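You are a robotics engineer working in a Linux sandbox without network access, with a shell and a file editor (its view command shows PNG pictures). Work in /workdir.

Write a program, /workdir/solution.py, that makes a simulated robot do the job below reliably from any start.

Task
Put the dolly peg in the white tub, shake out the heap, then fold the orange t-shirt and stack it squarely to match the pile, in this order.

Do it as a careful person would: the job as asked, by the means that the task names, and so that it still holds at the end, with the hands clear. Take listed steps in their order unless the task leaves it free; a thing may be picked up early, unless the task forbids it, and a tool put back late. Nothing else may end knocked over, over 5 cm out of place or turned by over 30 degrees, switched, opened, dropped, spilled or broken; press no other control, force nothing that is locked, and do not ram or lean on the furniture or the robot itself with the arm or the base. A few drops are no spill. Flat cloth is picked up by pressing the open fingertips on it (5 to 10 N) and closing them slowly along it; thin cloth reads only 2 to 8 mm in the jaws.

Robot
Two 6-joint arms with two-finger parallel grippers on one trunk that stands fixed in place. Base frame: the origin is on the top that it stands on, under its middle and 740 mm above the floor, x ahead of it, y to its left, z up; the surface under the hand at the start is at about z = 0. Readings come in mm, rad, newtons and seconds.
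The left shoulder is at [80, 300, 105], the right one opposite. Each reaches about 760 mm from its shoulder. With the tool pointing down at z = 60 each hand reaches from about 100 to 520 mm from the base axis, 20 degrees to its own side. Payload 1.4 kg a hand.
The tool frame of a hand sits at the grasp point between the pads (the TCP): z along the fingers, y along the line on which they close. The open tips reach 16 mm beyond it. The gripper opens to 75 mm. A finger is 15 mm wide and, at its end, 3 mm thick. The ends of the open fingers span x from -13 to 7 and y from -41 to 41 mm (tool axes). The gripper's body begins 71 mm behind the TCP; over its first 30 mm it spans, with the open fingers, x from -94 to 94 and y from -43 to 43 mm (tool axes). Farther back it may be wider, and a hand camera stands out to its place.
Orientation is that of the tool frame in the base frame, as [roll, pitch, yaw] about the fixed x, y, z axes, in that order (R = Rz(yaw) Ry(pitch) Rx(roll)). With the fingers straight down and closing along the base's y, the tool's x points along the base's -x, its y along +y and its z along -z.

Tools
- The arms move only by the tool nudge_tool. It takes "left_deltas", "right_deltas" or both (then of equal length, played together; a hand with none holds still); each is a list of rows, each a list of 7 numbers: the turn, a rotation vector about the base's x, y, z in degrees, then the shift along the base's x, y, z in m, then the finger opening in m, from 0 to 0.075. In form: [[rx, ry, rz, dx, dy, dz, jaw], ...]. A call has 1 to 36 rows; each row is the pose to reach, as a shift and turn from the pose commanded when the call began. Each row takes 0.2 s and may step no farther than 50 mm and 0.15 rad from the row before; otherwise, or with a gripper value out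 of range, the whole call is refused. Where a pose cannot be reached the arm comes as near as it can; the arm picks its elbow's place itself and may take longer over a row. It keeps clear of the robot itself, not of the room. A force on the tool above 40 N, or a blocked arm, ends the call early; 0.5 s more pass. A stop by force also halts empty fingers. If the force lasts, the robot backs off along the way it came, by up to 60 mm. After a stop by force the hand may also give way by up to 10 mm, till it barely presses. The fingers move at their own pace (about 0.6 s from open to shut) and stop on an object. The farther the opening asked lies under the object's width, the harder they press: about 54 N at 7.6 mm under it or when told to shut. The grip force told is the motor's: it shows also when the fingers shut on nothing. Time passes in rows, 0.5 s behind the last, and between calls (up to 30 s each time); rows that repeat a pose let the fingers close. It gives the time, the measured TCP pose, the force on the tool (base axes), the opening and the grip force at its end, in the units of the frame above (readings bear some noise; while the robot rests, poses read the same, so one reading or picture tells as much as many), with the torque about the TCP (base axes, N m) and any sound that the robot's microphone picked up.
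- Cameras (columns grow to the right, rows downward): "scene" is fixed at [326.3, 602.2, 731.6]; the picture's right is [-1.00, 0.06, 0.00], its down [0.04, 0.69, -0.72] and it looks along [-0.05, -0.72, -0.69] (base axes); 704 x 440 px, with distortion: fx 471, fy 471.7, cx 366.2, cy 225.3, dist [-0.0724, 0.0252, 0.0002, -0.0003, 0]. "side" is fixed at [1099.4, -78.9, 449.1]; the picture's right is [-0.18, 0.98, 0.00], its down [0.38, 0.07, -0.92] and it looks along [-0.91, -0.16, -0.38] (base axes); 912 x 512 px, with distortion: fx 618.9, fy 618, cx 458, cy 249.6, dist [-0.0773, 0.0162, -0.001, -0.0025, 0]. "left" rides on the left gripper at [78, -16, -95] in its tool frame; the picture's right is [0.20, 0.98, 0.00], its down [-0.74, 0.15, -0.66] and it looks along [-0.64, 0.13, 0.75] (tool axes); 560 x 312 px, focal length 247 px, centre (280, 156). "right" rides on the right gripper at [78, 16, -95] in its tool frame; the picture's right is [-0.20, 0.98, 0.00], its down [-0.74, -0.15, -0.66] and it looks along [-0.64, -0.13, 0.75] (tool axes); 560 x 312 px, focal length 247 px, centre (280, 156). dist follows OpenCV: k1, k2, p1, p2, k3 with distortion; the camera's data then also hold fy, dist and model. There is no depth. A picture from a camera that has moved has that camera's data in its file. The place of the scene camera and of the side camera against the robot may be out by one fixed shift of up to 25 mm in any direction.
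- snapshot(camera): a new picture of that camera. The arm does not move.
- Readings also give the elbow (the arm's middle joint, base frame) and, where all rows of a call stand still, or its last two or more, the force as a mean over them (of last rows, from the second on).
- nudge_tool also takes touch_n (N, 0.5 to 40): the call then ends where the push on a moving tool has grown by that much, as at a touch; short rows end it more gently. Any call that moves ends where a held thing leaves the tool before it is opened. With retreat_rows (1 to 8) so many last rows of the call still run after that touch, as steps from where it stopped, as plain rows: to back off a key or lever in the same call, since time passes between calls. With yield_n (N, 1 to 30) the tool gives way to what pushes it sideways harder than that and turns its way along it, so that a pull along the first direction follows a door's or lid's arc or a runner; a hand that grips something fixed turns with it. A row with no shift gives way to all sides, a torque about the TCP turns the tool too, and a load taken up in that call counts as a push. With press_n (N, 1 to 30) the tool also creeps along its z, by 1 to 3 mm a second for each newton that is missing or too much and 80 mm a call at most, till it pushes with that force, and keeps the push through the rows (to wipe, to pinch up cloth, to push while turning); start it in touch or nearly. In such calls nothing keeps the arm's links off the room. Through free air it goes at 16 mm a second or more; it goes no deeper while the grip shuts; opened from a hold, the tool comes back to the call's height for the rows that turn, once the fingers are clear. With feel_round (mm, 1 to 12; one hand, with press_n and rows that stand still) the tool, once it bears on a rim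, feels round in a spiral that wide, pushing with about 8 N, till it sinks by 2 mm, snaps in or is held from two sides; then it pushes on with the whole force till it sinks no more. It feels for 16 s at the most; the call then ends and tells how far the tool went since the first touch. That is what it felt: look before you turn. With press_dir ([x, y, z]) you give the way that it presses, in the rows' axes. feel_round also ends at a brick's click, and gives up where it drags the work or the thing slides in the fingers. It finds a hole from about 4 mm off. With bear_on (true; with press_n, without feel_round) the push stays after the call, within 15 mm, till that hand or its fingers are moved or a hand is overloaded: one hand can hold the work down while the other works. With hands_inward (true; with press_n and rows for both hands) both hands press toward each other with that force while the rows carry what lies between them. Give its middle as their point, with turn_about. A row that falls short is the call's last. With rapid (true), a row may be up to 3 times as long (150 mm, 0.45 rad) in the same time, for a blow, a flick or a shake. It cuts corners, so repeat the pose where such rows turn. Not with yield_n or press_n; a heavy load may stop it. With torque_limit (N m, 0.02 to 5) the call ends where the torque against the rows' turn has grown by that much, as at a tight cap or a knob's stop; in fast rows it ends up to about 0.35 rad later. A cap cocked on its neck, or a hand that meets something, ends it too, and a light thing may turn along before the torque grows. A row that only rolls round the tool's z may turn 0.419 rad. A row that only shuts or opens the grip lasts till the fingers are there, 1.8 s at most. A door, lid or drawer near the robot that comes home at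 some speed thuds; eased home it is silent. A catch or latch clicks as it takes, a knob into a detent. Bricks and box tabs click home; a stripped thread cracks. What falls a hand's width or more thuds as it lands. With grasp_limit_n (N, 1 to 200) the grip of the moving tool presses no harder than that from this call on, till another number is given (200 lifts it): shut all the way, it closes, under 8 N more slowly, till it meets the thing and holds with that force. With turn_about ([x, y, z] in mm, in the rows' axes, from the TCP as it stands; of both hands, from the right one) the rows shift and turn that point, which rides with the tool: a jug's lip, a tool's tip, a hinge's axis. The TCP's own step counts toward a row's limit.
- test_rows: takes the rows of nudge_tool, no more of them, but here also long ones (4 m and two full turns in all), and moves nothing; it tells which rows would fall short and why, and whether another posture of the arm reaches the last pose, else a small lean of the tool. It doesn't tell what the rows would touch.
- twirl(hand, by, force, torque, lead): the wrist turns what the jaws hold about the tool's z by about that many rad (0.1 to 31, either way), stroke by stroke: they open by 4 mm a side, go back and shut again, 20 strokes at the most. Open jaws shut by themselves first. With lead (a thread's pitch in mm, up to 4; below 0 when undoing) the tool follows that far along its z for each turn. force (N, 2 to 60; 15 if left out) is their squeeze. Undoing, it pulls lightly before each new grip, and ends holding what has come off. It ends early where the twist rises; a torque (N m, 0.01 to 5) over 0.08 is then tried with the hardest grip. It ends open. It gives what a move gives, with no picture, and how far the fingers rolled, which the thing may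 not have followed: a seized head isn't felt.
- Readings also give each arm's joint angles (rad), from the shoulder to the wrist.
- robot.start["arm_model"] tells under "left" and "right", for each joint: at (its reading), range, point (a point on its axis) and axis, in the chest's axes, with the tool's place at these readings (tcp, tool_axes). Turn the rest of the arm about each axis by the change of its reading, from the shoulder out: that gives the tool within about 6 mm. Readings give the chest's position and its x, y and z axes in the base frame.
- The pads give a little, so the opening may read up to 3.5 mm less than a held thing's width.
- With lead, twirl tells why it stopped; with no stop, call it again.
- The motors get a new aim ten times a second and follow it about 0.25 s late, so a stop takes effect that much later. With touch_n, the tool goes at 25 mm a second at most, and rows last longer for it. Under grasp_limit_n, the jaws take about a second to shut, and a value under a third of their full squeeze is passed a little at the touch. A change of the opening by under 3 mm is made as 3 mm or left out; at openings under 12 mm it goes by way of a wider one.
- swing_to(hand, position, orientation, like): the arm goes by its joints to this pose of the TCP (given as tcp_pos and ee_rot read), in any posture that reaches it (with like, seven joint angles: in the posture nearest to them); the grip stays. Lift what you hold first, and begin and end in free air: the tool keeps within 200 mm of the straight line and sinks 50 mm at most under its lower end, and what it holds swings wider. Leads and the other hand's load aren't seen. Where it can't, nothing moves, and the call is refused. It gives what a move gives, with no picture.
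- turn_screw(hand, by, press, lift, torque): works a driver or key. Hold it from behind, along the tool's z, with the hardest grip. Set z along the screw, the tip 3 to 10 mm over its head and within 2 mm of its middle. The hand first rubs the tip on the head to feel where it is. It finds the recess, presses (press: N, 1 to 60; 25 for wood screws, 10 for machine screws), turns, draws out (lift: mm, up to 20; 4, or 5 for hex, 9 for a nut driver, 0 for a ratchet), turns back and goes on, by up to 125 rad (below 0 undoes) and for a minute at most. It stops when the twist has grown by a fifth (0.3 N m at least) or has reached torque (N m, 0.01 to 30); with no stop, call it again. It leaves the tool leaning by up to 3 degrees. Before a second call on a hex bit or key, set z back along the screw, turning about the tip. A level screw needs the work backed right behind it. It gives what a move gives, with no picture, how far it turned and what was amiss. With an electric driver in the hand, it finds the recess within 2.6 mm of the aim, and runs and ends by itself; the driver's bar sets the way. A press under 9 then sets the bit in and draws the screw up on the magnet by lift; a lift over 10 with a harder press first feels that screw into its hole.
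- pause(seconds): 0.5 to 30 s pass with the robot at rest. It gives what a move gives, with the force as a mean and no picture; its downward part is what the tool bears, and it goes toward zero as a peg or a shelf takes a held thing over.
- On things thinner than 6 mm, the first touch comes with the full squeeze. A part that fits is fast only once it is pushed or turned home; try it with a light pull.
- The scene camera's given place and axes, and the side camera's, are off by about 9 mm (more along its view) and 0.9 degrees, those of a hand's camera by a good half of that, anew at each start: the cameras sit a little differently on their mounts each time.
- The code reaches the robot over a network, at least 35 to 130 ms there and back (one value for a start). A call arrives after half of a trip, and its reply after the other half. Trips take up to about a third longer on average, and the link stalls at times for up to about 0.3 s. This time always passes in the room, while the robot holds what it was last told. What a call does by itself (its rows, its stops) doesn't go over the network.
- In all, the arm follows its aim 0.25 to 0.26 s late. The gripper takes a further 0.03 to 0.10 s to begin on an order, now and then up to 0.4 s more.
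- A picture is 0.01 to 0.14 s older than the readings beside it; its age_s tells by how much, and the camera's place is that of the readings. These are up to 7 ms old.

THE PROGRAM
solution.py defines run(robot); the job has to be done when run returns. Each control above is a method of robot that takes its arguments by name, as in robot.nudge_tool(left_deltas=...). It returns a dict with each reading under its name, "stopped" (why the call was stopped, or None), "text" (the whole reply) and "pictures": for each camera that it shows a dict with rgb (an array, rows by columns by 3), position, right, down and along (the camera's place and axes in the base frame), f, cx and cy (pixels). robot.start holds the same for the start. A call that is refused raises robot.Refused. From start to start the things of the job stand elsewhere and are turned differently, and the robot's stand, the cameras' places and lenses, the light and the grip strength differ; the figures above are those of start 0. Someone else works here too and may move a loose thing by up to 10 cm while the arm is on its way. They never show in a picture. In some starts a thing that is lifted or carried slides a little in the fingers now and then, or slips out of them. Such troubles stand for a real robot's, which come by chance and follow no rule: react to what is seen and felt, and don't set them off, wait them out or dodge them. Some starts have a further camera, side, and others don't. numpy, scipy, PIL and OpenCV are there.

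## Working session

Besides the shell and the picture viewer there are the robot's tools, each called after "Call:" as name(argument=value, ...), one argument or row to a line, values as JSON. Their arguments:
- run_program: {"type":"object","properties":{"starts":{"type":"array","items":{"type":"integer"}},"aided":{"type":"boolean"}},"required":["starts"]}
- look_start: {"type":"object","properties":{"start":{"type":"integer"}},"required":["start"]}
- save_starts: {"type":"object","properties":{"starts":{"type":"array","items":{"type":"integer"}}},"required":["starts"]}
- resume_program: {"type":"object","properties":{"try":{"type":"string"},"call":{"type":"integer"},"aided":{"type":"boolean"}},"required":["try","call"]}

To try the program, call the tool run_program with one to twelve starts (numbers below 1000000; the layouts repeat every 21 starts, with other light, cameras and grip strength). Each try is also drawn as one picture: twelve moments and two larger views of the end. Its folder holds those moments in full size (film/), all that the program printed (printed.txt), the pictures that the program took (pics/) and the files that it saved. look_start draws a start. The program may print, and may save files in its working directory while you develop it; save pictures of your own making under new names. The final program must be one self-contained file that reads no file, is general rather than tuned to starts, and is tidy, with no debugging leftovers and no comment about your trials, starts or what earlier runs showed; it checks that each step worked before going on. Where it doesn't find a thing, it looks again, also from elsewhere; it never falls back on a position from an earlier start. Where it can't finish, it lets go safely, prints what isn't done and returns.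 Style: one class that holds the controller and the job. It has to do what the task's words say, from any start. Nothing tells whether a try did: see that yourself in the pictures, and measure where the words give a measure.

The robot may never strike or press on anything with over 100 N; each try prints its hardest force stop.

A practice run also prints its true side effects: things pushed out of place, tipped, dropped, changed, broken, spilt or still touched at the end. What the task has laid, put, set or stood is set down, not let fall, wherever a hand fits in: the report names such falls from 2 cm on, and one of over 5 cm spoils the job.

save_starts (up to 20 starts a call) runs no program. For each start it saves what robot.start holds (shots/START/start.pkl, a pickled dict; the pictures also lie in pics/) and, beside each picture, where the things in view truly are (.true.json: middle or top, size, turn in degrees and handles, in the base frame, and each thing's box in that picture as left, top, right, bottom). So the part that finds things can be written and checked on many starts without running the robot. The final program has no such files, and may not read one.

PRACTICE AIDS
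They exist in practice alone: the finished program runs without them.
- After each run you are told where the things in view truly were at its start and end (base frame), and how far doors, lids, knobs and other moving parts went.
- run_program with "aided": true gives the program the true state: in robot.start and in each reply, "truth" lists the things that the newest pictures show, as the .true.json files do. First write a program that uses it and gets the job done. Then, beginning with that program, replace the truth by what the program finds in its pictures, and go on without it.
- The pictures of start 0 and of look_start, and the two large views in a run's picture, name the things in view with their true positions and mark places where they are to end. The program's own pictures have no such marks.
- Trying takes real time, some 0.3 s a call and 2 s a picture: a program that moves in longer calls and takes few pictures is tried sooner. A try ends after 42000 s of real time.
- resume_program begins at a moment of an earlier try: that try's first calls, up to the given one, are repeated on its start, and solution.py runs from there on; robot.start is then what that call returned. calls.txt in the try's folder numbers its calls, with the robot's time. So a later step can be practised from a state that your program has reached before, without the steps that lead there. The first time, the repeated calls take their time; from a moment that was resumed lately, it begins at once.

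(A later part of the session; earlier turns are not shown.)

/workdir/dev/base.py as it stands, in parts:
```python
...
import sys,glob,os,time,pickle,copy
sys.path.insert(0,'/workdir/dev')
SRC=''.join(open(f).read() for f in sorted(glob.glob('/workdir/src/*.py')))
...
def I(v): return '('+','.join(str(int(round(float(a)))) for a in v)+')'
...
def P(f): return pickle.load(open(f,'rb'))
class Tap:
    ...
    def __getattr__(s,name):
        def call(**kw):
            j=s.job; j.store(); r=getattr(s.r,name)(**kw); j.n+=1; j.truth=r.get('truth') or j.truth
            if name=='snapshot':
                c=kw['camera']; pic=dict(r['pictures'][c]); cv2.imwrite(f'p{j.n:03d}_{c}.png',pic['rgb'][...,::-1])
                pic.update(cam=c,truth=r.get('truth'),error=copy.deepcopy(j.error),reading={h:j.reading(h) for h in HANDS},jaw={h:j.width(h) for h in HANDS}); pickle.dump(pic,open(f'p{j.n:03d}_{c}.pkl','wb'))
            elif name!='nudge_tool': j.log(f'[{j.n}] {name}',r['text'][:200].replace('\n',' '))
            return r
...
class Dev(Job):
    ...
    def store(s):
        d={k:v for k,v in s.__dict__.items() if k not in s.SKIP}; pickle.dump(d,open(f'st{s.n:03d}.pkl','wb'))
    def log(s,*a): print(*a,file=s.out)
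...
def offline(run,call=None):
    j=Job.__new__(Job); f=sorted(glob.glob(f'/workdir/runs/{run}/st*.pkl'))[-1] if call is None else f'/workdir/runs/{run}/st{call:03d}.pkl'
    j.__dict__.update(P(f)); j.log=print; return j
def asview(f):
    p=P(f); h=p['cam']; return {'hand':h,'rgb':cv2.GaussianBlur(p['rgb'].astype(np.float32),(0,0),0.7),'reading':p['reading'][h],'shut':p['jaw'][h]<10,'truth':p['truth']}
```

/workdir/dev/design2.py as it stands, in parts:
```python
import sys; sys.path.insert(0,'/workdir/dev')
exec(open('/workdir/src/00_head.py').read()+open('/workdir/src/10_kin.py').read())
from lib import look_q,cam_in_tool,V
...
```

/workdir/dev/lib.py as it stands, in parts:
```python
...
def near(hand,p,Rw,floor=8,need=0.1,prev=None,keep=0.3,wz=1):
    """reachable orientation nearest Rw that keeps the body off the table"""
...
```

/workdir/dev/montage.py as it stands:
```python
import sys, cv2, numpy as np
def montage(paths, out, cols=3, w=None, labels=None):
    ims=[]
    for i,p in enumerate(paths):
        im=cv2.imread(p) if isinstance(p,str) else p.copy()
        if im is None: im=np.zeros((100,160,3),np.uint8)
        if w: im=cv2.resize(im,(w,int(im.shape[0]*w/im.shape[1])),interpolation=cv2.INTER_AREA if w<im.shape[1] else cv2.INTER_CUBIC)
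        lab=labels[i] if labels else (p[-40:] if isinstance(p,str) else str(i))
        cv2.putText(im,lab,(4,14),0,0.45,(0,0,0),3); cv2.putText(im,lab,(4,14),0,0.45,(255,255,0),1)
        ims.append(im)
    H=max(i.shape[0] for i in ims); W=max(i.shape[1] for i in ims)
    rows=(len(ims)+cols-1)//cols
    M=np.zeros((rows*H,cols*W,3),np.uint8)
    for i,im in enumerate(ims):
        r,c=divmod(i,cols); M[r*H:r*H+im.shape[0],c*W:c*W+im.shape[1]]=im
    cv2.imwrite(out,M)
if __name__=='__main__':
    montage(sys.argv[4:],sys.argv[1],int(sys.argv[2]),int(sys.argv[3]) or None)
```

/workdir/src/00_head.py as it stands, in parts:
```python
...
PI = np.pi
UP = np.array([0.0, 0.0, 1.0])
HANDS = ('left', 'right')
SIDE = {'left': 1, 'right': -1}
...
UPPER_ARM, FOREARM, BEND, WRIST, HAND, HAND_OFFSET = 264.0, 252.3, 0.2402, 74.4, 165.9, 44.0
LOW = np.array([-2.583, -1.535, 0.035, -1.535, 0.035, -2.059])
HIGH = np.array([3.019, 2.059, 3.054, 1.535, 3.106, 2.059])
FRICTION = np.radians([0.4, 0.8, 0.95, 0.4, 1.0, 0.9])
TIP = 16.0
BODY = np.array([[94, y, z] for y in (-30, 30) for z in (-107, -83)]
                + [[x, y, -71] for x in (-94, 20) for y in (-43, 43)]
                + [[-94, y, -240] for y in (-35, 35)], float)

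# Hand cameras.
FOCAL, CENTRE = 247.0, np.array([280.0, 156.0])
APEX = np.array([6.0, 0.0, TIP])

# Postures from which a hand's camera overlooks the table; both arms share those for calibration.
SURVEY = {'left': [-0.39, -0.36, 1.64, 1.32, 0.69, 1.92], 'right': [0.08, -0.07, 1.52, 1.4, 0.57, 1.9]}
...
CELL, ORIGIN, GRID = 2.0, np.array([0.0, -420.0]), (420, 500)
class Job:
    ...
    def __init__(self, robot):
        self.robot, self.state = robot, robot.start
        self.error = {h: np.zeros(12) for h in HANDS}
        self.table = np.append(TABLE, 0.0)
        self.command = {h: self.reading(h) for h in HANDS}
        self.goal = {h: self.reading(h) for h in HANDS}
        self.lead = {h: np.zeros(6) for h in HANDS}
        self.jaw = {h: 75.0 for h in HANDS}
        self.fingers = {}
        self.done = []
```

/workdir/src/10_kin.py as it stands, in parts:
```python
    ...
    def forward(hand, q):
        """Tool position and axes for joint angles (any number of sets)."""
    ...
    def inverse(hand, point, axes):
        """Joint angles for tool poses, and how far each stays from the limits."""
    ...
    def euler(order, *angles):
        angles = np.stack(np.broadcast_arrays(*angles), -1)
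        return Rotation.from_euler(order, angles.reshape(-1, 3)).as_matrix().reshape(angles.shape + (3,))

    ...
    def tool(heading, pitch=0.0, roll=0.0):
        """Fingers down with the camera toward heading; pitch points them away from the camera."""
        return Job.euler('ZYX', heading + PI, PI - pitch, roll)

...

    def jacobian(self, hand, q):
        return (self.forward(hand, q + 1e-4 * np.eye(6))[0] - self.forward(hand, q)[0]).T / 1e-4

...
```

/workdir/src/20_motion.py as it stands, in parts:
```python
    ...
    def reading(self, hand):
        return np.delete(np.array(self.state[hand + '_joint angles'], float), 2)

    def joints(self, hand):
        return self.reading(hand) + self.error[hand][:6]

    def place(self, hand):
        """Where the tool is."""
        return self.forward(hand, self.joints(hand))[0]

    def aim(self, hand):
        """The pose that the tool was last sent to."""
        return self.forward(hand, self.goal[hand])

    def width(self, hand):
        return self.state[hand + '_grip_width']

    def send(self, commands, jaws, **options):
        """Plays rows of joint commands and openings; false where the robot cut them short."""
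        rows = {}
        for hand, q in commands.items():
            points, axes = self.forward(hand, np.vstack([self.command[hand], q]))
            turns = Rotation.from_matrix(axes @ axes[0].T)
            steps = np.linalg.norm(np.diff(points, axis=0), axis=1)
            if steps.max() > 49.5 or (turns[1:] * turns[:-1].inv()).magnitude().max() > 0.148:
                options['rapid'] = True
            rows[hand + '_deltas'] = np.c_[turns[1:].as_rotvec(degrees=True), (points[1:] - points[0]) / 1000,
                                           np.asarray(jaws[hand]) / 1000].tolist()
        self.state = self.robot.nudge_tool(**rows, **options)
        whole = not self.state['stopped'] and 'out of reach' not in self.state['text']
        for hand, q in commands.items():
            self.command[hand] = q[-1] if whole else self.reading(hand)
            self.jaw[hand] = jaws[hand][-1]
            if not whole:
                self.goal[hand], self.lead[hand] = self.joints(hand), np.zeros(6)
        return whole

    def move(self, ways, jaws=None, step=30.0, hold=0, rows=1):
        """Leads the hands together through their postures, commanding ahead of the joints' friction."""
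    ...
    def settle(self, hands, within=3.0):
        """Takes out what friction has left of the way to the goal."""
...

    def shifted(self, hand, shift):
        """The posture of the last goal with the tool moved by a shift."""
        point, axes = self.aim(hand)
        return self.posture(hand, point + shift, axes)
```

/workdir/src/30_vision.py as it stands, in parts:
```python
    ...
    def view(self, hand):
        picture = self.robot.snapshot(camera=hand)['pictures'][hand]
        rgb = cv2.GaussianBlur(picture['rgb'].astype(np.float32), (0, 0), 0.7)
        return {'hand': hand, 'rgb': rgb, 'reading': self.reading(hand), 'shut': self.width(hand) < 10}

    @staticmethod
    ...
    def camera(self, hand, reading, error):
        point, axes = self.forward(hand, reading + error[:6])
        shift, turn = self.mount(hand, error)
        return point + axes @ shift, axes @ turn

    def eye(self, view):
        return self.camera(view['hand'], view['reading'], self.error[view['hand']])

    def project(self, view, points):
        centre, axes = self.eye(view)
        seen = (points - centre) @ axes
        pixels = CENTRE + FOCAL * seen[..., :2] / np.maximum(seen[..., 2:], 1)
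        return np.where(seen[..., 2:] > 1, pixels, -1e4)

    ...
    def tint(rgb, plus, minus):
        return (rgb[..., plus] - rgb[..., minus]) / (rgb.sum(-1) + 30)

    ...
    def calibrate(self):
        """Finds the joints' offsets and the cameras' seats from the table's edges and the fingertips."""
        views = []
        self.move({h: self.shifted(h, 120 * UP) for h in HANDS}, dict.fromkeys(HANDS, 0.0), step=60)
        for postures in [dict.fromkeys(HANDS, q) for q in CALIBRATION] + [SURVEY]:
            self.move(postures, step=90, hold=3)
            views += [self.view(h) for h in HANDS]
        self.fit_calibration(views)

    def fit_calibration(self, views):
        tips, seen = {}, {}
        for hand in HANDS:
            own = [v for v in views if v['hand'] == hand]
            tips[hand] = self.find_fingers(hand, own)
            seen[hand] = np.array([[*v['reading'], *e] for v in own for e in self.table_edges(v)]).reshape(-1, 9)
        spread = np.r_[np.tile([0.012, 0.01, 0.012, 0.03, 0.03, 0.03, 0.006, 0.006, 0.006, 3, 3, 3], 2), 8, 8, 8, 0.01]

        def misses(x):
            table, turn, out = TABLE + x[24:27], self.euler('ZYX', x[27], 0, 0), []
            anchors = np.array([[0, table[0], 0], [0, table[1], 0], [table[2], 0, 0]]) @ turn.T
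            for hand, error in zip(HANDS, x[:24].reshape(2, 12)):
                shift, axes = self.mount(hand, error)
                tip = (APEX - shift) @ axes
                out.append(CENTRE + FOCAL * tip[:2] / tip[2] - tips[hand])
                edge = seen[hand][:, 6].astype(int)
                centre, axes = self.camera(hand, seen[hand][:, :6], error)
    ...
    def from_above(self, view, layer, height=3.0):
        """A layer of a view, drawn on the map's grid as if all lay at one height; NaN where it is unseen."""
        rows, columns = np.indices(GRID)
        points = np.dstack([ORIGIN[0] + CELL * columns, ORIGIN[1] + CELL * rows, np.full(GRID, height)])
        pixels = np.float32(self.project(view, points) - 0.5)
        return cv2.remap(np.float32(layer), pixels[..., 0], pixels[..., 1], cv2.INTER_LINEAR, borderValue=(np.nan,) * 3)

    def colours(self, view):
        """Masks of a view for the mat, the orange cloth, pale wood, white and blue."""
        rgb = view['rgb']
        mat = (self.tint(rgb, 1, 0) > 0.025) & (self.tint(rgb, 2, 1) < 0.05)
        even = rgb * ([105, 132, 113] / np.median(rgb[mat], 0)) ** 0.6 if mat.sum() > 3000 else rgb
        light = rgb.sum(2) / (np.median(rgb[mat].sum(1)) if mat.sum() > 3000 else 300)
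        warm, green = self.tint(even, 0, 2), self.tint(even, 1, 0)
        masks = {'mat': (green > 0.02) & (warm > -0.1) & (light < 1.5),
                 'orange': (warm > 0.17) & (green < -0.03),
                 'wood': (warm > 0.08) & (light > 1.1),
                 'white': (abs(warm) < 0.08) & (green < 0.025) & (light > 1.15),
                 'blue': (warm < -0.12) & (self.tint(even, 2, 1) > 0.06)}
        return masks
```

```bash
cd /workdir; python3 - <<'EOF'
s=open('src/00_head.py').read()
s=s.replace("FRICTION = np.radians([0.4, 0.8, 0.95, 0.4, 1.0, 0.9])\n","FRICTION = np.radians([0.35, 0.85, 1.0, 1.5, 0.95, 0.8])\nSTIFFNESS = np.array([80, 80, 80, 10, 10, 10]) * 1000.0\n")
s=s.replace('''
# Hand cameras.''','''# Balls (x, y, z, radius) that fill the gripper, the wrist, the forearm and the upper arm, each in its own axes.
BALLS = [np.array(part, float) for part in (
    [[-4, 0, -7, 18], [-30, 0, -48, 24], [-44, 32, -84, 18], [-44, -36, -84, 18], [-88, 0, -82, 24],
     [-44, 0, -132, 28], [117, -24, -110, 19], [60, -14, -126, 10], [15, -10, -145, 10]],
    [[0, 0, 0, 30], [-45, 0, 0, 28], [-87, 0, -5, 32], [0, 0, -72, 40]],
    [[0, 0, -67, 34], [0, 0, -130, 37], [0, 0, -185, 38], [10, 0, -250, 58]],
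    [[0, 0, 170, 45], [0, 0, 90, 45], [0, 0, 0, 55]])]
RADII = np.concatenate(BALLS)[:, 3]

# Hand cameras.''')
s=s.replace("        self.fingers = {}\n","        self.adrift = set()\n        self.fingers, self.balance = {}, {h: np.ones(3) for h in HANDS}\n")
s=s.replace("APEX = np.array([6.0, 0.0, TIP])\n","APEX = np.array([6.0, 0.0, TIP])\nMAT = np.array([108.0, 132.0, 114.0])\n")
open('src/00_head.py','w').write(s)
s=open('src/10_kin.py').read()
s=s[:s.index("    def jacobian")]+'''    def balls(self, hand, q):
        """Centres of the balls that fill an arm."""
        s, q = SIDE[hand], np.asarray(q, float)
        point, axes = self.forward(hand, q)
        links = [self.euler('ZYX', -s * q[..., 0], lean, 0)
                 for lean in (q[..., 1:4].sum(-1), q[..., 1] + q[..., 2] - BEND, q[..., 1])]
        wrist = point - axes @ [HAND_OFFSET, 0, HAND]
        fourth = wrist - WRIST * links[0][..., 2]
        shoulder = fourth - FOREARM * links[1][..., 2] - UPPER_ARM * links[2][..., 2]
        return np.concatenate([origin[..., None, :] + (part[:, :3] * [1, s, 1]) @ np.swapaxes(frame, -1, -2)
                               for part, origin, frame in zip(BALLS, (point, wrist, fourth, shoulder), (axes, *links))], -2)

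    @staticmethod
    def gap(first, second, first_radii=RADII, second_radii=RADII):
        apart = np.linalg.norm(first[..., :, None, :] - second[..., None, :, :], axis=-1)
        return (apart - first_radii[:, None] - second_radii).min((-1, -2))

    def postures(self, points, wanted, near=None, level=False, floor=10.0):
        """Joint angles that bring hands to points, clear of each other, with tools nearest to the wanted axes.

        With near, they keep close to those angles; with level, the two fingertips of a hand are equally high.
        """
        rng = np.random.default_rng(0)

        def rate(hand, axes):
            q, margin = self.inverse(hand, np.asarray(points[hand], float), axes)
            cost = ((axes - wanted[hand]) ** 2).sum((1, 2)) + 100 * np.maximum(0.12 - margin, 0)
            cost += 0.3 * np.maximum(floor - (points[hand][2] + axes[:, 2] @ BODY.T).min(1), 0)
            cost += 150 * level * axes[:, 2, 1] ** 2
            return q, cost if near is None else cost + 0.2 * ((q - near[hand]) ** 2).sum(1)

        def crowding(q):
            balls = {h: self.balls(h, q[h]) for h in q}
            short = sum(np.maximum(-self.gap(b[:, :13], b[:, -3:], RADII[:13], RADII[-3:]), 0) for b in balls.values())
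            return 0.06 * (short + (np.maximum(22 - self.gap(*balls.values()), 0) if len(q) == 2 else 0))

        best = {}
        for hand in points:
            tries = np.concatenate([wanted[hand][None], Rotation.random(3000, random_state=1).as_matrix()])
            best[hand] = tries[np.argsort(rate(hand, tries)[1])[:4]]
        for spread in (0.35, 0.25, 0.15, 0.1, 0.05, 0.03, 0.015):
            tries, q, cost = {}, {}, 0
            for hand in points:
                turns = rng.normal(0, spread, (4, 150, 3)) * (rng.random((4, 150, 1)) < 0.75)
                turns[:, 0] = 0
                tries[hand] = Rotation.from_rotvec(turns.reshape(-1, 3)).as_matrix() @ np.repeat(best[hand], 150, 0)
                q[hand], own = rate(hand, tries[hand])
                cost = cost + own
            order = np.argsort(cost + crowding(q))
            best = {h: tries[h][order[:4]] for h in points}
        for hand in points:
            if self.inverse(hand, points[hand], best[hand][0])[1] < 0:
                raise RuntimeError(f'the {hand} hand does not reach {np.round(points[hand])}')
        return {h: q[h][order[0]] for h in points}

    def posture(self, hand, point, wanted, **options):
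        return self.postures({hand: np.asarray(point, float)}, {hand: wanted}, **options)[hand]
'''
open('src/10_kin.py','w').write(s)
s=open('src/20_motion.py').read()
s=s.replace("self.goal[hand], self.lead[hand] = self.joints(hand), np.zeros(6)\n","self.goal[hand], self.lead[hand] = self.joints(hand), np.zeros(6)\n                self.adrift.add(hand)\n")
s=s[:s.index("    def shifted")]+'''    def shifted(self, shifts):
        """The postures of the last goals with the tools moved by shifts."""
        postures = {}
        for hand, shift in shifts.items():
            point, axes = self.aim(hand)
            q, margin = self.inverse(hand, point + shift, axes)
            postures[hand] = q if margin > 0.05 else self.posture(hand, point + shift, axes, near=self.goal)
        return postures

    def set_jaws(self, jaws):
        self.send({h: [self.command[h]] for h in jaws}, {h: [jaw] for h, jaw in jaws.items()})

    def rise(self, hands, height=170.0):
        """Lifts hands straight up to a height."""
        low = {h: (height - self.aim(h)[0][2]) * UP for h in hands if self.aim(h)[0][2] < height - 5}
        if low:
            self.move(self.shifted(low), step=60)

    def regain(self, hand):
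        """Sets the command anew after a move that was cut short, since rows count from the command."""
        point, axes = self.forward(hand, self.command[hand])
        try:
            self.state = self.robot.swing_to(hand=hand, position=point.tolist(),
                                             orientation=Rotation.from_matrix(axes).as_euler('xyz').tolist())
            self.adrift.discard(hand)
        except self.robot.Refused:
            pass
'''
open('src/20_motion.py','w').write(s)
s=open('src/30_vision.py').read()
s=s.replace('''        return {'hand': hand, 'rgb': rgb, 'reading': self.reading(hand), 'shut': self.width(hand) < 10}
''','''        return {'hand': hand, 'rgb': rgb * self.balance[hand], 'reading': self.reading(hand),
                'shut': self.width(hand) < 1, 'arms': [self.balls(h, self.joints(h)) for h in HANDS]}
''')
s=s.replace("self.move({h: self.shifted(h, 120 * UP) for h in HANDS},","self.move(self.shifted(dict.fromkeys(HANDS, 120 * UP)),")
s=s.replace('''            own = [v for v in views if v['hand'] == hand]
''','''            own = [v for v in views if v['hand'] == hand]
            mat = np.median([np.nanmedian(self.from_above(v, v['rgb'])[40:380, 60:450], (0, 1)) for v in own], 0)
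            self.balance[hand] = np.float32(MAT / mat)
            for v in own:
                v['rgb'] *= self.balance[hand]
''')
s=s[:s.index("    def colours")]+'''    def hidden(self, view):
        """The pixels of a view that show the robot itself."""
        rgb, (centre, axes) = view['rgb'], self.eye(view)
        if view['shut']:
            mask = np.uint8(self.fingers[view['hand']])
        else:
            grey = (self.tint(rgb, 1, 0) < 0.03) & (abs(self.tint(rgb, 0, 2)) < 0.15) & (rgb.sum(2) < 330)
            _, labels = cv2.connectedComponents(cv2.morphologyEx(np.uint8(grey), cv2.MORPH_OPEN, np.ones((3, 3))))
            mask = cv2.dilate(np.uint8(np.isin(labels, labels[240:][labels[240:] > 0])), np.ones((7, 7)))
        for hand, balls in zip(HANDS, view['arms']):
            first = 13 if hand == view['hand'] else 0
            for ball, radius in zip(balls[first:], RADII[first:]):
                depth = (ball - centre) @ axes[:, 2]
                if depth > 0.5 * np.linalg.norm(ball - centre):
                    cv2.circle(mask, np.int32(self.project(view, ball)).tolist(), int(FOCAL * (radius + 12) / depth), 1, -1)
        return mask > 0

    def colours(self, view):
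        """Masks of a view for the mat, warm colours (orange cloth, wood), white and blue."""
        rgb = view['rgb']
        warm, green = self.tint(rgb, 0, 2), self.tint(rgb, 1, 0)
        mat = (green > 0.025) & (warm > -0.1) & (warm < 0.12)
        light = rgb.sum(2) / (np.median(rgb[mat].sum(1)) if mat.sum() > 3000 else 300)
        return {'mat': mat, 'warm': (warm > 0.11) & (green < -0.005), 'orange': (warm > 0.17) & (green < -0.03),
                'white': (abs(warm) < 0.11) & (green <= 0.025) & (light > 0.75),
                'blue': (warm < -0.1) & (self.tint(rgb, 2, 1) > 0.04)}

    def chart(self, views, kinds, height=3.0):
        """Map of the table: 1 where the views show one of these colours, 0 where not, NaN where unseen."""
        rows, columns = np.indices(GRID)
        x, y = ORIGIN[0] + CELL * columns, ORIGIN[1] + CELL * rows
        total, weights = np.zeros(GRID), np.zeros(GRID)
        for view in views:
            colours, centre = self.colours(view), self.eye(view)[0]
            shown = np.where(self.hidden(view), np.nan, np.any([colours[k] for k in kinds], 0))
            layer = self.from_above(view, shown, height)
            weight = np.isfinite(layer) / ((x - centre[0]) ** 2 + (y - centre[1]) ** 2 + centre[2] ** 2) ** 2
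            total, weights = total + weight * np.nan_to_num(layer), weights + weight
        across = y - self.table[3] * x
        total[(across < self.table[0] + 14) | (across > self.table[1] - 14)] = 0
        return total / np.where(weights > 0, weights, np.nan)

    @staticmethod
    def outlines(chart, least=300.0):
        """Outlines (mm) of the patches of a map, the largest first."""
        found = cv2.findContours(np.uint8(chart > 0.5), cv2.RETR_EXTERNAL, cv2.CHAIN_APPROX_NONE)[0]
        found = [np.float32(ORIGIN + CELL * c[:, 0]) for c in found]
        return sorted((c for c in found if cv2.contourArea(c) > least), key=cv2.contourArea, reverse=True)

    def box(self, outline):
        """Centre, length, width and the heading of the long side of the least rectangle round an outline."""
        centre, (a, b), angle = cv2.minAreaRect(outline)
        along = (np.radians(angle) + (PI / 2 if b > a else 0)) % PI
        return {'centre': np.array(centre), 'length': max(a, b) + CELL, 'width': min(a, b) + CELL, 'along': along}

    def overlook(self, hand, spot, height, pixel=(280, 70)):
        """A posture from which the camera looks steeply down on a spot and shows it at a pixel."""
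        ray = np.append((np.array(pixel) - CENTRE) / FOCAL, 1)
        target, seed = np.append(spot, 0), np.array([0.0, 0.3, 1.2, 1.2, 1.1, 1.6])
        error = np.append(np.zeros(6), self.error[hand][6:])

        def misses(q):
            centre, axes = self.camera(hand, q, error)
            sight = (target - centre) / np.linalg.norm(target - centre)
            return np.r_[(centre - target - height * UP) * [1, 1, 2], 900 * (axes @ ray / np.linalg.norm(ray) - sight),
                         25 * (q - seed)]

        return least_squares(misses, seed, bounds=(LOW + [0.15, 0.15, 0.65, 0.15, 0.15, 0.15], HIGH - 0.15)).x

    def survey(self):
        """Views of the working area from both hands."""
        self.rise(HANDS)
        for hand in list(self.adrift):
            self.regain(hand)
        self.move(SURVEY, dict.fromkeys(HANDS, 0.0), step=90, hold=3)
        return [self.view(h) for h in HANDS]
'''
open('src/30_vision.py','w').write(s)
s=open('dev/base.py').read()
s=s.replace("pic.update(cam=c,","pic.update(balance=j.balance.get(c),arms=[j.balls(h,j.joints(h)) for h in HANDS],cam=c,")
s=s[:s.index("def asview")]+'''def asview(f):
    p=P(f); h=p['cam']; return {'hand':h,'rgb':cv2.GaussianBlur(p['rgb'].astype(np.float32),(0,0),0.7)*np.float32(p.get('balance',1)),'reading':p['reading'][h],'shut':p['jaw'][h]<1,'truth':p['truth'],'arms':p.get('arms',[])}
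'''
open('dev/base.py','w').write(s)
EOF
cat > src/40_peg.py <<'EOF'

    # ---- The peg and the tub ----

    def find_peg(self, views):
        for outline in self.outlines(self.chart(views, ['warm'], 9.0)):
            peg = self.box(outline)
            if 70 < peg['length'] < 150 and peg['width'] < 38:
                return peg
        return None

    def find_tub(self, views):
        white = cv2.morphologyEx(np.nan_to_num(self.chart(views, ['white'], 24.0)), cv2.MORPH_OPEN, np.ones((3, 3)))
        for outline in self.outlines(white, 3000):
            tub = self.box(outline)
            if 120 < tub['length'] < 190 and 85 < tub['width'] < 145 and cv2.contourArea(cv2.convexHull(outline)) > 11000:
                return tub
        return None

    def search(self, name, find, spot=None, height=330.0):
        """Looks for a thing with the right hand: above the spot where it was last seen, then over the table."""
        spots = [] if spot is None else [spot]
        for spot in spots + [(x, y) for x in (500, 700, 300) for y in (-260, -60)]:
            self.rise(['right'])
            views = []
            for pixel in ((160, 110), (400, 110)):
                self.move({'right': self.overlook('right', spot, height, pixel)}, step=90, hold=3)
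                views.append(self.view('right'))
            thing = find(views)
            if thing is not None:
                return thing
        raise RuntimeError(f'the {name} was not found')

    def across(self, thing, height):
        """The right hand's posture at a height over a long thing, to close across it."""
        return self.posture('right', np.append(thing['centre'], height), self.tool(thing['along'] + PI))

    def take_peg(self, peg):
        """Closes the right hand on the peg; gives the tool's height at the grasp, or None."""
        self.move({'right': self.across(peg, 150.0)}, {'right': 75.0}, step=90)
        for _ in range(4):
            self.move({'right': self.across(peg, 100.0)}, hold=2)
            seen = self.find_peg([self.view('right')])
            if seen is None:
                return None
            moved, peg = np.linalg.norm(seen['centre'] - peg['centre']), seen
            if moved < 12:
                break
        self.move({'right': self.across(peg, 70.0)}, {'right': 36.0}, rows=2, hold=1)
        self.settle(['right'])
        self.move({'right': self.across(peg, TIP - 6)}, step=20)
        self.move(self.shifted({'right': (self.place('right')[2] + 2 - self.aim('right')[0][2]) * UP}))
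        self.send({'right': [self.command['right']] * 3}, {'right': [0.0] * 3}, grasp_limit_n=25)
        height = self.place('right')[2]
        self.rise(['right'], 110.0)
        return height if 8 < self.width('right') < 24 else None

    def put_peg_in_tub(self):
        tub = self.search('tub', self.find_tub)
        peg = None
        for _ in range(5):
            peg = self.search('peg', self.find_peg, None if peg is None else peg['centre'])
            if np.linalg.norm(peg['centre'] - tub['centre']) < 45:
                return tub
            height = self.take_peg(peg)
            if height is not None:
                tub = self.search('tub', self.find_tub, tub['centre'])
                self.move({'right': self.across(tub, 150.0)}, step=60)
                self.move({'right': self.across(tub, 95.0)})
                self.settle(['right'])
                if self.width('right') > 8:
                    self.move({'right': self.across(tub, height + 1)}, step=18, hold=1)
                    self.set_jaws({'right': 30.0})
                    peg = tub
            self.rise(['right'])
            self.send({'right': [self.command['right']]}, {'right': [0.0]}, grasp_limit_n=200)
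            tub = self.search('tub', self.find_tub, tub['centre'])
        raise RuntimeError('the peg did not get into the tub')
EOF
cat > solution.py <<'EOF'
import sys; sys.path.insert(0,'/workdir/dev')
from base import *
def run(robot):
    j=Dev(robot); j.calibrate(); j.log(j.table,*[(np.degrees(e[:9]),e[9:]) for e in j.error.values()])
    for name in ('find_peg','find_tub'):
        def wrap(f,name=name):
            def g(v): r=f(v); j.log('   ',name,r); return r
            return g
        setattr(Dev,name,staticmethod(wrap(getattr(j,name))))
    try: j.put_peg_in_tub()
    except RuntimeError as e: print(e)
    j.survey()
    j.move({'right':j.overlook('right',(240,-200),380)},step=90,hold=3); j.view('right')
    for px in ((140,130),(420,130)): j.move({'right':j.overlook('right',(770,-210),400,px)},step=90,hold=3); j.view('right')
    j.survey(); j.store()
EOF
python3 - <<'EOF'
import sys; sys.path.insert(0,'/workdir/dev')
from base import *
j=offline('011_start2')
for spot,H in (((500,-260),330),((700,-260),330),((300,-60),330),((770,-210),400),((240,-200),380),((700,-60),330)):
    for px in ((160,110),(400,110),(280,70)):
        q=j.overlook('right',spot,H,px); c,C=j.camera('right',q,np.zeros(12)); print(spot,px,q,I(c),I(j.forward('right',q)[0]),round(j.gap(j.balls('right',q),j.balls('left',SURVEY['left']))))
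t=time.time()
for p in ((450,-270,16),(550,-300,22),(550,-240,150),(600,-240,22)):
    q=j.posture('right',p,j.tool(-1.5)); print(p,q,j.forward('right',q)[1][:,2],time.time()-t)
EOF
```

```text
(500, -260) (160, 110) [-0.22  0.41  1.2   1.01  1.11  1.53] (505,-256,328) (546,-295,217) 472
(500, -260) (400, 110) [-0.23  0.22  1.54  1.38  0.85  1.91] (464,-261,318) (426,-240,202) 490
(500, -260) (280, 70) [-0.2   0.33  1.23  1.38  1.23  1.91] (502,-258,326) (477,-287,207) 487
(700, -260) (160, 110) [-0.13  0.82  0.69  0.81  1.34  1.91] (649,-254,322) (694,-305,218) 500
(700, -260) (400, 110) [-0.18  0.83  0.73  1.38  0.8   1.91] (597,-266,310) (583,-246,189) 501
(700, -260) (280, 70) [-0.17  0.79  0.69  1.19  1.17  1.91] (612,-262,315) (624,-290,195) 501
(300, -60) (160, 110) [0.38 0.17 1.51 1.1  0.99 1.24] (302,-54,328) (357,-47,217) 257
(300, -60) (400, 110) [ 0.37 -0.16  1.95  1.38  0.85  1.91] (277,-77,315) (232,-83,200) 273
(300, -60) (280, 70) [ 0.38 -0.02  1.63  1.38  1.2   1.75] (301,-58,325) (302,-95,207) 244
(770, -210) (160, 110) [-0.04  0.75  0.69  0.68  1.36  1.91] (631,-203,377) (699,-252,286) 481
(770, -210) (400, 110) [-0.12  0.76  0.69  1.34  0.76  1.91] (576,-235,366) (580,-214,244) 500
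(770, -210) (280, 70) [-0.1   0.71  0.69  1.09  1.15  1.91] (594,-223,367) (630,-250,251) 488
(240, -200) (160, 110) [-0.18 -0.32  1.74  1.38  0.98  1.18] (246,-193,378) (297,-214,267) 396
(240, -200) (400, 110) [-0.03 -0.75  2.41  1.38  0.9   1.91] (214,-174,280) (185,-168,160) 387
(240, -200) (280, 70) [-0.   -0.75  2.15  1.38  1.27  1.91] (221,-174,316) (222,-211,198) 374
(700, -60) (160, 110) [0.18 0.85 0.69 0.68 1.36 1.91] (619,-73,319) (687,-107,221) 370
(700, -60) (400, 110) [0.13 0.87 0.69 1.31 0.79 1.91] (572,-106,310) (562,-89,188) 388
(700, -60) (280, 70) [0.14 0.82 0.69 1.07 1.17 1.91] (588,-94,311) (618,-116,193) 374
(450, -270, 16) [ 0.19  0.53  1.59  1.02  1.57 -1.45] [ 0.  0. -1.] 0.03889060020446777
(550, -300, 22) [ 0.09  0.96  0.82  1.36  1.57 -1.55] [ 0.  0. -1.] 0.07700014114379883
(550, -240, 150) [ 0.22  0.74  0.73  1.41  1.59 -1.46] [ 0.25  0.04 -0.97] 0.1151890754699707
(600, -240, 22) [ 0.19  1.11  0.56  1.31  1.58 -1.48] [ 0.16  0.03 -0.99] 0.15235137939453125
```

```bash
cd /workdir; python3 - <<'EOF'
s=open('src/40_peg.py').read()
s=s.replace("""        return self.posture('right', np.append(thing['centre'], height), self.tool(thing['along'] + PI))
""","""        outward = self.heading(thing['centre'] - [BASE_X, -BASE_Y])
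        heading = thing['along'] + PI * (np.cos(thing['along'] - outward) > 0.25)
        return self.posture('right', np.append(thing['centre'], height), self.tool(heading))
""")
open('src/40_peg.py','w').write(s)
EOF
cat > dev/last.sh <<'EOF'
#!/bin/bash
# last.sh [first call]: logs of the newest batch
cd /workdir; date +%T; n=$(ls runs | tail -1 | cut -c1-3)
for r in runs/${RUN:-$n}_*${K}; do echo "== $r"; awk -v a=${1:-0} '/^\[[0-9]+\]/{n=substr($1,2)+0} n>=a' $r/log.txt | grep -E -e "${G:-.}" | cut -c1-${W:-170}; tail -n 6 $r/printed.txt | cut -c1-200; done
EOF
python3 dev/mock.py 0 2>&1 | tail -3
```

```text
mock ok 0 47 s
the tub was not found
```

Call:
run_program(
  starts=[1,3,5,16,17],
  aided=true,
)

```text
start 1: the program ran to its end; ended at 67 s after 70 calls; force stops 0; side effects: none; picture: runs/013_start1/film.png
truly, at the start (base frame, mm): dolly peg middle [451.0, -272.0, 9.0], turned 3.0 degrees; dolly tub top [538.0, -276.0, 4.0], turned 2.0 degrees; orange t-shirt middle [236.0, -197.0, 32.0], its own corners (two of the hem, then the upper outer ends) [[240.0, -276.0, 1.0], [231.0, -204.0, 1.0], [334.0, -148.0, 1.0], [159.0, -252.0, 1.0]], the middle of its top edge [258.0, -113.0, 5.0], 21% lying open; white tub middle [538.0, -276.0, 23.0], turned 2.0 degrees; brass thumb nut middle [500.0, 336.0, -185.0], turned -180.0 degrees; brass thumb nut middle [554.0, 336.0, -185.0], turned -180.0 degrees; fretwork board middle [527.0, 228.0, -190.0], turned 180.0 degrees; brass thumb nut middle [608.0, 336.0, -185.0], turned -180.0 degrees; folded blue t-shirt middle [761.0, -186.0, 31.0], turned 28.0 degrees; folded white t-shirt middle [773.0, -184.0, 10.0], turned 25.0 degrees
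truly, at the end (base frame, mm): dolly peg middle [544.0, -273.0, 13.0], turned 1.0 degrees; dolly tub top [538.0, -276.0, 4.0], turned 2.0 degrees; orange t-shirt middle [236.0, -197.0, 32.0], its own corners (two of the hem, then the upper outer ends) [[240.0, -276.0, 1.0], [231.0, -204.0, 1.0], [334.0, -148.0, 1.0], [159.0, -252.0, 1.0]], the middle of its top edge [258.0, -113.0, 5.0], 21% lying open; white tub middle [538.0, -276.0, 23.0], turned 2.0 degrees

start 3: the program ran to its end; ended at 68 s after 71 calls; force stops 1, the hardest at 40 N; side effects: none; picture: runs/013_start3/film.png
truly, at the start (base frame, mm): dolly peg middle [444.0, -224.0, 9.0], turned 10.0 degrees; dolly tub top [545.0, -240.0, 4.0], turned -1.0 degrees; orange t-shirt middle [254.0, -203.0, 32.0], its own corners (two of the hem, then the upper outer ends) [[250.0, -124.0, 1.0], [259.0, -196.0, 1.0], [156.0, -252.0, 1.0], [331.0, -148.0, 1.0]], the middle of its top edge [232.0, -287.0, 5.0], 21% lying open; white tub middle [545.0, -240.0, 23.0], turned -1.0 degrees; folded blue t-shirt middle [812.0, -163.0, 31.0], turned 30.0 degrees
truly, at the end (base frame, mm): dolly peg middle [551.0, -237.0, 13.0], turned -2.0 degrees; dolly tub top [545.0, -240.0, 4.0], turned -1.0 degrees; orange t-shirt middle [254.0, -203.0, 32.0], its own corners (two of the hem, then the upper outer ends) [[250.0, -124.0, 1.0], [259.0, -196.0, 1.0], [156.0, -252.0, 1.0], [331.0, -148.0, 1.0]], the middle of its top edge [232.0, -287.0, 5.0], 21% lying open; white tub middle [545.0, -240.0, 23.0], turned -1.0 degrees

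start 5: the program ran to its end; ended at 65 s after 70 calls; force stops 0; side effects: none; picture: runs/013_start5/film.png
truly, at the start (base frame, mm): dolly peg middle [454.0, -317.0, 9.0], turned 17.0 degrees; dolly tub top [552.0, -258.0, 4.0], turned -1.0 degrees; orange t-shirt middle [254.0, -203.0, 32.0], its own corners (two of the hem, then the upper outer ends) [[250.0, -124.0, 1.0], [259.0, -196.0, 1.0], [156.0, -252.0, 1.0], [331.0, -148.0, 1.0]], the middle of its top edge [232.0, -287.0, 5.0], 21% lying open; white tub middle [552.0, -258.0, 23.0], turned -1.0 degrees; folded blue t-shirt middle [797.0, -202.0, 31.0], turned -3.0 degrees; folded white t-shirt middle [808.0, -204.0, 10.0], turned -6.0 degrees
truly, at the end (base frame, mm): dolly peg middle [554.0, -261.0, 13.0], turned -1.0 degrees; dolly tub top [552.0, -258.0, 4.0], turned -1.0 degrees; orange t-shirt middle [254.0, -203.0, 32.0], its own corners (two of the hem, then the upper outer ends) [[250.0, -124.0, 1.0], [259.0, -196.0, 1.0], [156.0, -252.0, 1.0], [331.0, -148.0, 1.0]], the middle of its top edge [232.0, -287.0, 5.0], 21% lying open; white tub middle [552.0, -258.0, 23.0], turned -1.0 degrees

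start 16: the program ran to its end; ended at 69 s after 70 calls; force stops 0; side effects: none; picture: runs/013_start16/film.png
truly, at the start (base frame, mm): dolly peg middle [444.0, -259.0, 9.0], turned -5.0 degrees; dolly tub top [554.0, -298.0, 4.0], turned 15.0 degrees; orange t-shirt middle [236.0, -197.0, 32.0], its own corners (two of the hem, then the upper outer ends) [[240.0, -276.0, 1.0], [231.0, -204.0, 1.0], [334.0, -148.0, 1.0], [159.0, -252.0, 1.0]], the middle of its top edge [258.0, -113.0, 5.0], 21% lying open; white tub middle [554.0, -298.0, 23.0], turned 15.0 degrees; folded blue t-shirt middle [765.0, -226.0, 31.0], turned -3.0 degrees; folded white t-shirt middle [776.0, -228.0, 10.0], turned -5.0 degrees
truly, at the end (base frame, mm): dolly peg middle [560.0, -300.0, 13.0], turned 14.0 degrees; dolly tub top [554.0, -298.0, 4.0], turned 15.0 degrees; orange t-shirt middle [236.0, -197.0, 32.0], its own corners (two of the hem, then the upper outer ends) [[240.0, -276.0, 1.0], [231.0, -204.0, 1.0], [334.0, -148.0, 1.0], [159.0, -252.0, 1.0]], the middle of its top edge [258.0, -113.0, 5.0], 21% lying open; white tub middle [554.0, -298.0, 23.0], turned 15.0 degrees

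start 17: the program ran to its end; ended at 91 s after 94 calls; force stops 0; side effects: none; picture: runs/013_start17/film.png
truly, at the start (base frame, mm): dolly peg middle [458.0, -271.0, 9.0], turned 7.0 degrees; dolly tub top [545.0, -275.0, 4.0], turned 1.0 degrees; orange t-shirt middle [236.0, -197.0, 32.0], its own corners (two of the hem, then the upper outer ends) [[240.0, -276.0, 1.0], [231.0, -204.0, 1.0], [334.0, -148.0, 1.0], [159.0, -252.0, 1.0]], the middle of its top edge [258.0, -113.0, 5.0], 21% lying open; white tub middle [545.0, -275.0, 23.0], turned 1.0 degrees; brass thumb nut middle [446.0, 336.0, -185.0], turned -180.0 degrees; brass thumb nut middle [500.0, 336.0, -185.0], turned -180.0 degrees; round pocket frame middle [312.0, 218.0, -180.0], turned -180.0 degrees; brass thumb nut middle [554.0, 336.0, -185.0], turned -180.0 degrees; fretwork board middle [527.0, 228.0, -190.0], turned 180.0 degrees; folded blue t-shirt middle [748.0, -221.0, 31.0], turned 20.0 degrees; green glass wedge middle [167.0, 312.0, -183.0], turned 96.0 degrees; folded white t-shirt middle [753.0, -218.0, 10.0], turned 17.0 degrees; red glass wedge middle [97.0, 312.0, -183.0], turned -76.0 degrees; slab glass board middle [97.0, 228.0, -196.0], turned 180.0 degrees
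truly, at the end (base frame, mm): dolly peg middle [551.0, -276.0, 13.0], turned 0.0 degrees; dolly tub top [545.0, -275.0, 4.0], turned 1.0 degrees; orange t-shirt middle [236.0, -197.0, 32.0], its own corners (two of the hem, then the upper outer ends) [[240.0, -276.0, 1.0], [231.0, -204.0, 1.0], [334.0, -148.0, 1.0], [159.0, -252.0, 1.0]], the middle of its top edge [258.0, -113.0, 5.0], 21% lying open; white tub middle [545.0, -275.0, 23.0], turned 1.0 degrees
```

```bash
cd /workdir; G='find_|take_peg|put_peg|>' W=135 dev/last.sh 20 | grep -v -e 'search<' | head -90
```

```text
19:59:46
== runs/013_start1
    find_tub {'centre': array([ 533., -278.]), 'length': 158.0, 'width': 116.0, 'along': np.float64(1.5707963267948966)}
    find_peg {'centre': array([ 441.13, -271.08]), 'length': 112.50430297851562, 'width': 20.678007125854492, 'along': np.float64(1.614
[31] take_peg<put_peg_in_tub t=27/27  |r (440,-261,154) e(-1,10,4) F(-5,0,-3) w=74.6
[32] take_peg<put_peg_in_tub t=28/28  |r (442,-272,98) e(1,-1,-2) F(-1,-1,0) w=74.6
    find_peg {'centre': array([ 439.74, -274.54]), 'length': 108.286865234375, 'width': 20.4387149810791, 'along': np.float64(1.6295521
[34] take_peg<put_peg_in_tub t=30/30  |r (442,-275,71) e(2,-1,1) F(0,1,2) w=35.6
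[35] take_peg<put_peg_in_tub t=31/31  |r (438,-275,14) e(-2,0,4) F(1,0,5) w=35.6
[36] take_peg<put_peg_in_tub t=32/32  |r (436,-275,15) e(-4,0,0) F(-2,0,-3) w=35.6
[37] take_peg<put_peg_in_tub t=34/34  |r (436,-276,18) e(-3,-1,2) F(-2,1,0) w=15.8
[38] rise<take_peg t=36/35  |r (438,-276,112) e(-2,-1,2) F(0,1,0) w=15.8
    find_tub {'centre': array([ 530.94, -276.  ]), 'length': 159.44287109375, 'width': 116.43231964111328, 'along': np.float64(1.601090
[44] put_peg_in_tub t=42/44  |r (527,-270,155) e(-4,6,5) F(-7,0,-4) w=15.8
[45] put_peg_in_tub t=43/45  |r (527,-275,98) e(-4,1,3) F(1,0,0) w=15.8
[46] settle<put_peg_in_tub t=44/46  |r (532,-277,95) e(1,-1,0) F(-2,0,0) w=15.8
[47] put_peg_in_tub t=46/48  |r (533,-276,21) e(2,0,3) F(-1,-1,3) w=15.8
[48] set_jaws<put_peg_in_tub t=46/49  |r (533,-275,20) e(2,1,1) F(1,0,2) w=29.9
[49] rise<put_peg_in_tub t=48/50  |r (534,-277,179) e(3,-1,9) F(-1,1,0) w=29.9
[50] put_peg_in_tub t=49/51  |r (527,-276,179) e(-4,0,9) F(-3,0,-3) w=0.0
    find_tub {'centre': array([ 531., -277.]), 'length': 160.0, 'width': 116.0, 'along': np.float64(1.5707963267948966)}
    find_peg {'centre': array([ 534.97, -272.11]), 'length': 114.36740112304688, 'width': 19.765596389770508, 'along': np.float64(1.607
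== runs/013_start16
    find_tub {'centre': array([ 568.81, -296.98]), 'length': 150.8477325439453, 'width': 105.38684844970703, 'along': np.float64(1.8538
    find_peg {'centre': array([ 452.9 , -251.41]), 'length': 108.88316345214844, 'width': 20.215152740478516, 'along': np.float64(1.465
[31] take_peg<put_peg_in_tub t=28/29  |r (447,-241,155) e(-6,10,5) F(-4,0,-3) w=74.5
[32] take_peg<put_peg_in_tub t=30/30  |r (452,-250,99) e(-1,1,-1) F(0,0,2) w=74.5
    find_peg {'centre': array([ 454.24, -256.1 ]), 'length': 115.10794830322266, 'width': 19.439552307128906, 'along': np.float64(1.487
[34] take_peg<put_peg_in_tub t=31/32  |r (454,-256,70) e(0,0,0) F(0,1,1) w=35.4
[35] take_peg<put_peg_in_tub t=32/33  |r (452,-257,19) e(-3,-1,9) F(2,0,9) w=35.4
[36] take_peg<put_peg_in_tub t=33/33  |r (451,-257,20) e(-3,-1,0) F(-2,1,-1) w=35.4
[37] take_peg<put_peg_in_tub t=36/36  |r (451,-257,21) e(-3,-1,1) F(-1,0,0) w=15.9
[38] rise<take_peg t=36/37  |r (461,-257,112) e(7,-1,2) F(-1,0,-1) w=15.9
    find_tub {'centre': array([ 565.77, -294.61]), 'length': 148.24110412597656, 'width': 105.69937896728516, 'along': np.float64(1.823
[44] put_peg_in_tub t=43/46  |r (557,-287,158) e(-9,8,8) F(-4,1,-1) w=15.9
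[45] put_peg_in_tub t=44/47  |r (561,-295,101) e(-5,0,6) F(0,0,0) w=15.9
[46] settle<put_peg_in_tub t=45/48  |r (564,-295,97) e(-2,0,2) F(4,0,2) w=15.9
[47] put_peg_in_tub t=47/51  |r (574,-296,31) e(8,-1,8) F(-2,0,0) w=15.9
[48] set_jaws<put_peg_in_tub t=48/51  |r (574,-296,30) e(8,-1,8) F(-4,0,1) w=30.0
[49] rise<put_peg_in_tub t=49/52  |r (571,-293,164) e(5,2,-6) F(-1,0,-1) w=30.0
[50] put_peg_in_tub t=50/53  |r (569,-292,166) e(3,2,-4) F(-3,1,-2) w=0.0
    find_tub {'centre': array([ 565.35, -293.04]), 'length': 147.75254821777344, 'width': 104.30486297607422, 'along': np.float64(1.835
    find_peg {'centre': array([ 569.29, -293.18]), 'length': 112.59623718261719, 'width': 19.46256446838379, 'along': np.float64(1.8157
== runs/013_start17
    find_tub {'centre': array([ 540., -275.]), 'length': 160.0, 'width': 114.0, 'along': np.float64(1.5707963267948966)}
    find_peg None
    find_peg {'centre': array([ 444.4, -270.1]), 'length': 106.6363296508789, 'width': 21.98402214050293, 'along': np.float64(1.6107750
[35] take_peg<put_peg_in_tub t=31/31  |r (445,-269,147) e(0,1,-3) F(-2,-1,-2) w=74.9
[36] take_peg<put_peg_in_tub t=33/32  |r (447,-272,95) e(2,-1,-5) F(0,-1,1) w=74.9
    find_peg {'centre': array([ 448.66, -269.1 ]), 'length': 106.92343139648438, 'width': 20.81144142150879, 'along': np.float64(1.6879
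[38] take_peg<put_peg_in_tub t=34/33  |r (450,-270,69) e(2,-1,-1) F(0,0,2) w=36.5
[39] take_peg<put_peg_in_tub t=36/35  |r (446,-270,11) e(-3,-1,1) F(-1,0,4) w=36.1
[40] take_peg<put_peg_in_tub t=36/36  |r (446,-270,12) e(-3,-1,-1) F(-2,-1,1) w=36.1
[41] take_peg<put_peg_in_tub t=39/38  |r (445,-271,12) e(-3,-2,-1) F(-4,-2,0) w=16.0
[42] rise<take_peg t=40/39  |r (454,-270,106) e(5,-1,-4) F(-1,0,-2) w=16.0
    find_tub {'centre': array([ 539., -275.]), 'length': 156.0, 'width': 116.0, 'along': np.float64(1.5707963267948966)}
[48] put_peg_in_tub t=46/48  |r (533,-267,152) e(-6,8,2) F(-8,1,-4) w=16.0
[49] put_peg_in_tub t=47/50  |r (535,-276,94) e(-4,-1,-1) F(-3,0,-2) w=16.0
[50] settle<put_peg_in_tub t=48/51  |r (539,-274,95) e(0,1,0) F(-7,0,-2) w=16.0
[51] put_peg_in_tub t=50/53  |r (540,-274,16) e(1,1,3) F(0,0,1) w=16.0
[52] set_jaws<put_peg_in_tub t=51/55  |r (540,-274,14) e(1,1,1) F(-5,1,0) w=30.0
[53] rise<put_peg_in_tub t=52/56  |r (542,-274,179) e(3,1,9) F(-1,0,-1) w=30.0
[54] put_peg_in_tub t=53/57  |r (537,-274,178) e(-2,1,8) F(0,0,0) w=0.0
    find_tub {'centre': array([ 540., -275.]), 'length': 156.0, 'width': 114.0, 'along': np.float64(1.5707963267948966)}
    find_peg None
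    find_peg None
    find_peg None
    find_peg None
    find_peg None
    find_peg {'centre': array([ 540., -273.]), 'length': 112.0, 'width': 26.0, 'along': np.float64(1.5707963267948966)}
== runs/013_start3
    find_tub {'centre': array([ 557.4 , -233.91]), 'length': 149.11831665039062, 'width': 110.87287139892578, 'along': np.float64(1.537
    find_peg {'centre': array([ 450.68, -217.05]), 'length': 107.54413604736328, 'width': 20.083885192871094, 'along': np.float64(1.735
[31] take_peg<put_peg_in_tub t=28/28  |r (445,-209,151) e(-6,8,1) F(-5,-1,-2) w=74.8
[32] take_peg<put_peg_in_tub t=29/29  |r (451,-217,96) e(0,0,-4) F(0,0,1) w=74.8
    find_peg {'centre': array([ 452.6, -222.8]), 'length': 111.8356704711914, 'width': 20.425201416015625, 'along': np.float64(1.750649
[34] take_peg<put_peg_in_tub t=30/31  |r (453,-224,70) e(1,-1,0) F(1,0,2) w=35.9
[35] take_peg<put_peg_in_tub t=32/32 stopped in row 4 (right hand): the force on the tool passed its limit at 40 N (the readings are fr
     > stops so far: 1, the hardest at 40 N
     > stopped in row 4 (right hand): the force on the tool passed its limit at 40 N (the readings are from after the stop); the comman
[36] take_peg<put_peg_in_tub t=33/33  |r (448,-223,18) e(-2,0,-1) F(-2,0,-1) w=36.2
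     > stops so far: 1, the hardest at 40 N
[37] take_peg<put_peg_in_tub t=35/35  |r (446,-223,20) e(-3,0,0) F(0,0,0) w=15.9
     > stops so far: 1, the hardest at 40 N
[38] rise<take_peg t=36/36  |r (456,-222,112) e(7,1,2) F(1,0,0) w=15.9
     > stops so far: 1, the hardest at 40 N
     > stops so far: 1, the hardest at 40 N
     > stops so far: 1, the hardest at 40 N
     > stops so far: 1, the hardest at 40 N
    find_tub {'centre': array([ 555., -235.]), 'length': 152.0, 'width': 108.0, 'along': np.float64(1.5707963267948966)}
```

```bash
cd /workdir; cat > dev/lab.py <<'EOF'
import sys; sys.path.insert(0,'/workdir/dev')
from base import *
from montage import montage
C={'mat':(0,90,0),'white':(255,255,255),'warm':(255,0,255),'orange':(0,128,255),'blue':(255,0,0)}
ims=[]
for f in sys.argv[1:]:
    j=offline(f.split('/')[-2]); v=asview(f); m=j.colours(v); o=np.zeros(v['rgb'].shape,np.uint8)
    for k,c in C.items(): o[m[k]]=c
    o[j.hidden(v)]//=3; ims.append(np.hstack([np.uint8(np.clip(v['rgb'][...,::-1],0,255)),o]))
montage(ims,'/workdir/view/a.png',2,800,[f[-24:-4] for f in sys.argv[1:]])
EOF
ls runs/013_start17/*.png | tr '\n' ' ' | sed 's/runs.013_start17.//g'; python3 dev/lab.py runs/013_start17/p0{28,30,37,60,62}_right.pkl runs/013_start17/p09[34]*.pkl runs/013_start16/p0{41,64,66}*.pkl
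```

```text
film.png p003_left.png p004_right.png p006_left.png p007_right.png p009_left.png p010_right.png p012_left.png p013_right.png p015_left.png p016_right.png p018_left.png p019_right.png p021_left.png p022_right.png p024_right.png p026_right.png p028_right.png p030_right.png p032_right.png p034_right.png p037_right.png p045_right.png p047_right.png p056_right.png p058_right.png p060_right.png p062_right.png p064_right.png p066_right.png p068_right.png p070_right.png p072_right.png p074_right.png p076_right.png p078_right.png p080_right.png p082_right.png p084_left.png p085_right.png p087_right.png p089_right.png p091_right.png p093_left.png p094_right.png Traceback (most recent call last):
  File "/workdir/dev/lab.py", line 7, in <module>
    j=offline(f.split('/')[-2]); v=asview(f); m=j.colours(v); o=np.zeros(v['rgb'].shape,np.uint8)
                                   ~~~~~~^^^
  File "/workdir/dev/base.py", line 57, in asview
    p=P(f); h=p['cam']; return {'hand':h,'rgb':cv2.GaussianBlur(p['rgb'].astype(np.float32),(0,0),0.7)*np.float32(p.get('balance',1)),'reading':p['reading'][h],'shut':p['jaw'][h]<1,'truth':p['truth'],'arms':p.get('arms',[])}
  File "/workdir/dev/base.py", line 10, in P
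    def P(f): return pickle.load(open(f,'rb'))
                                 ~~~~^^^^^^^^
FileNotFoundError: [Errno 2] No such file or directory: 'runs/013_start16/p064*.pkl'
```

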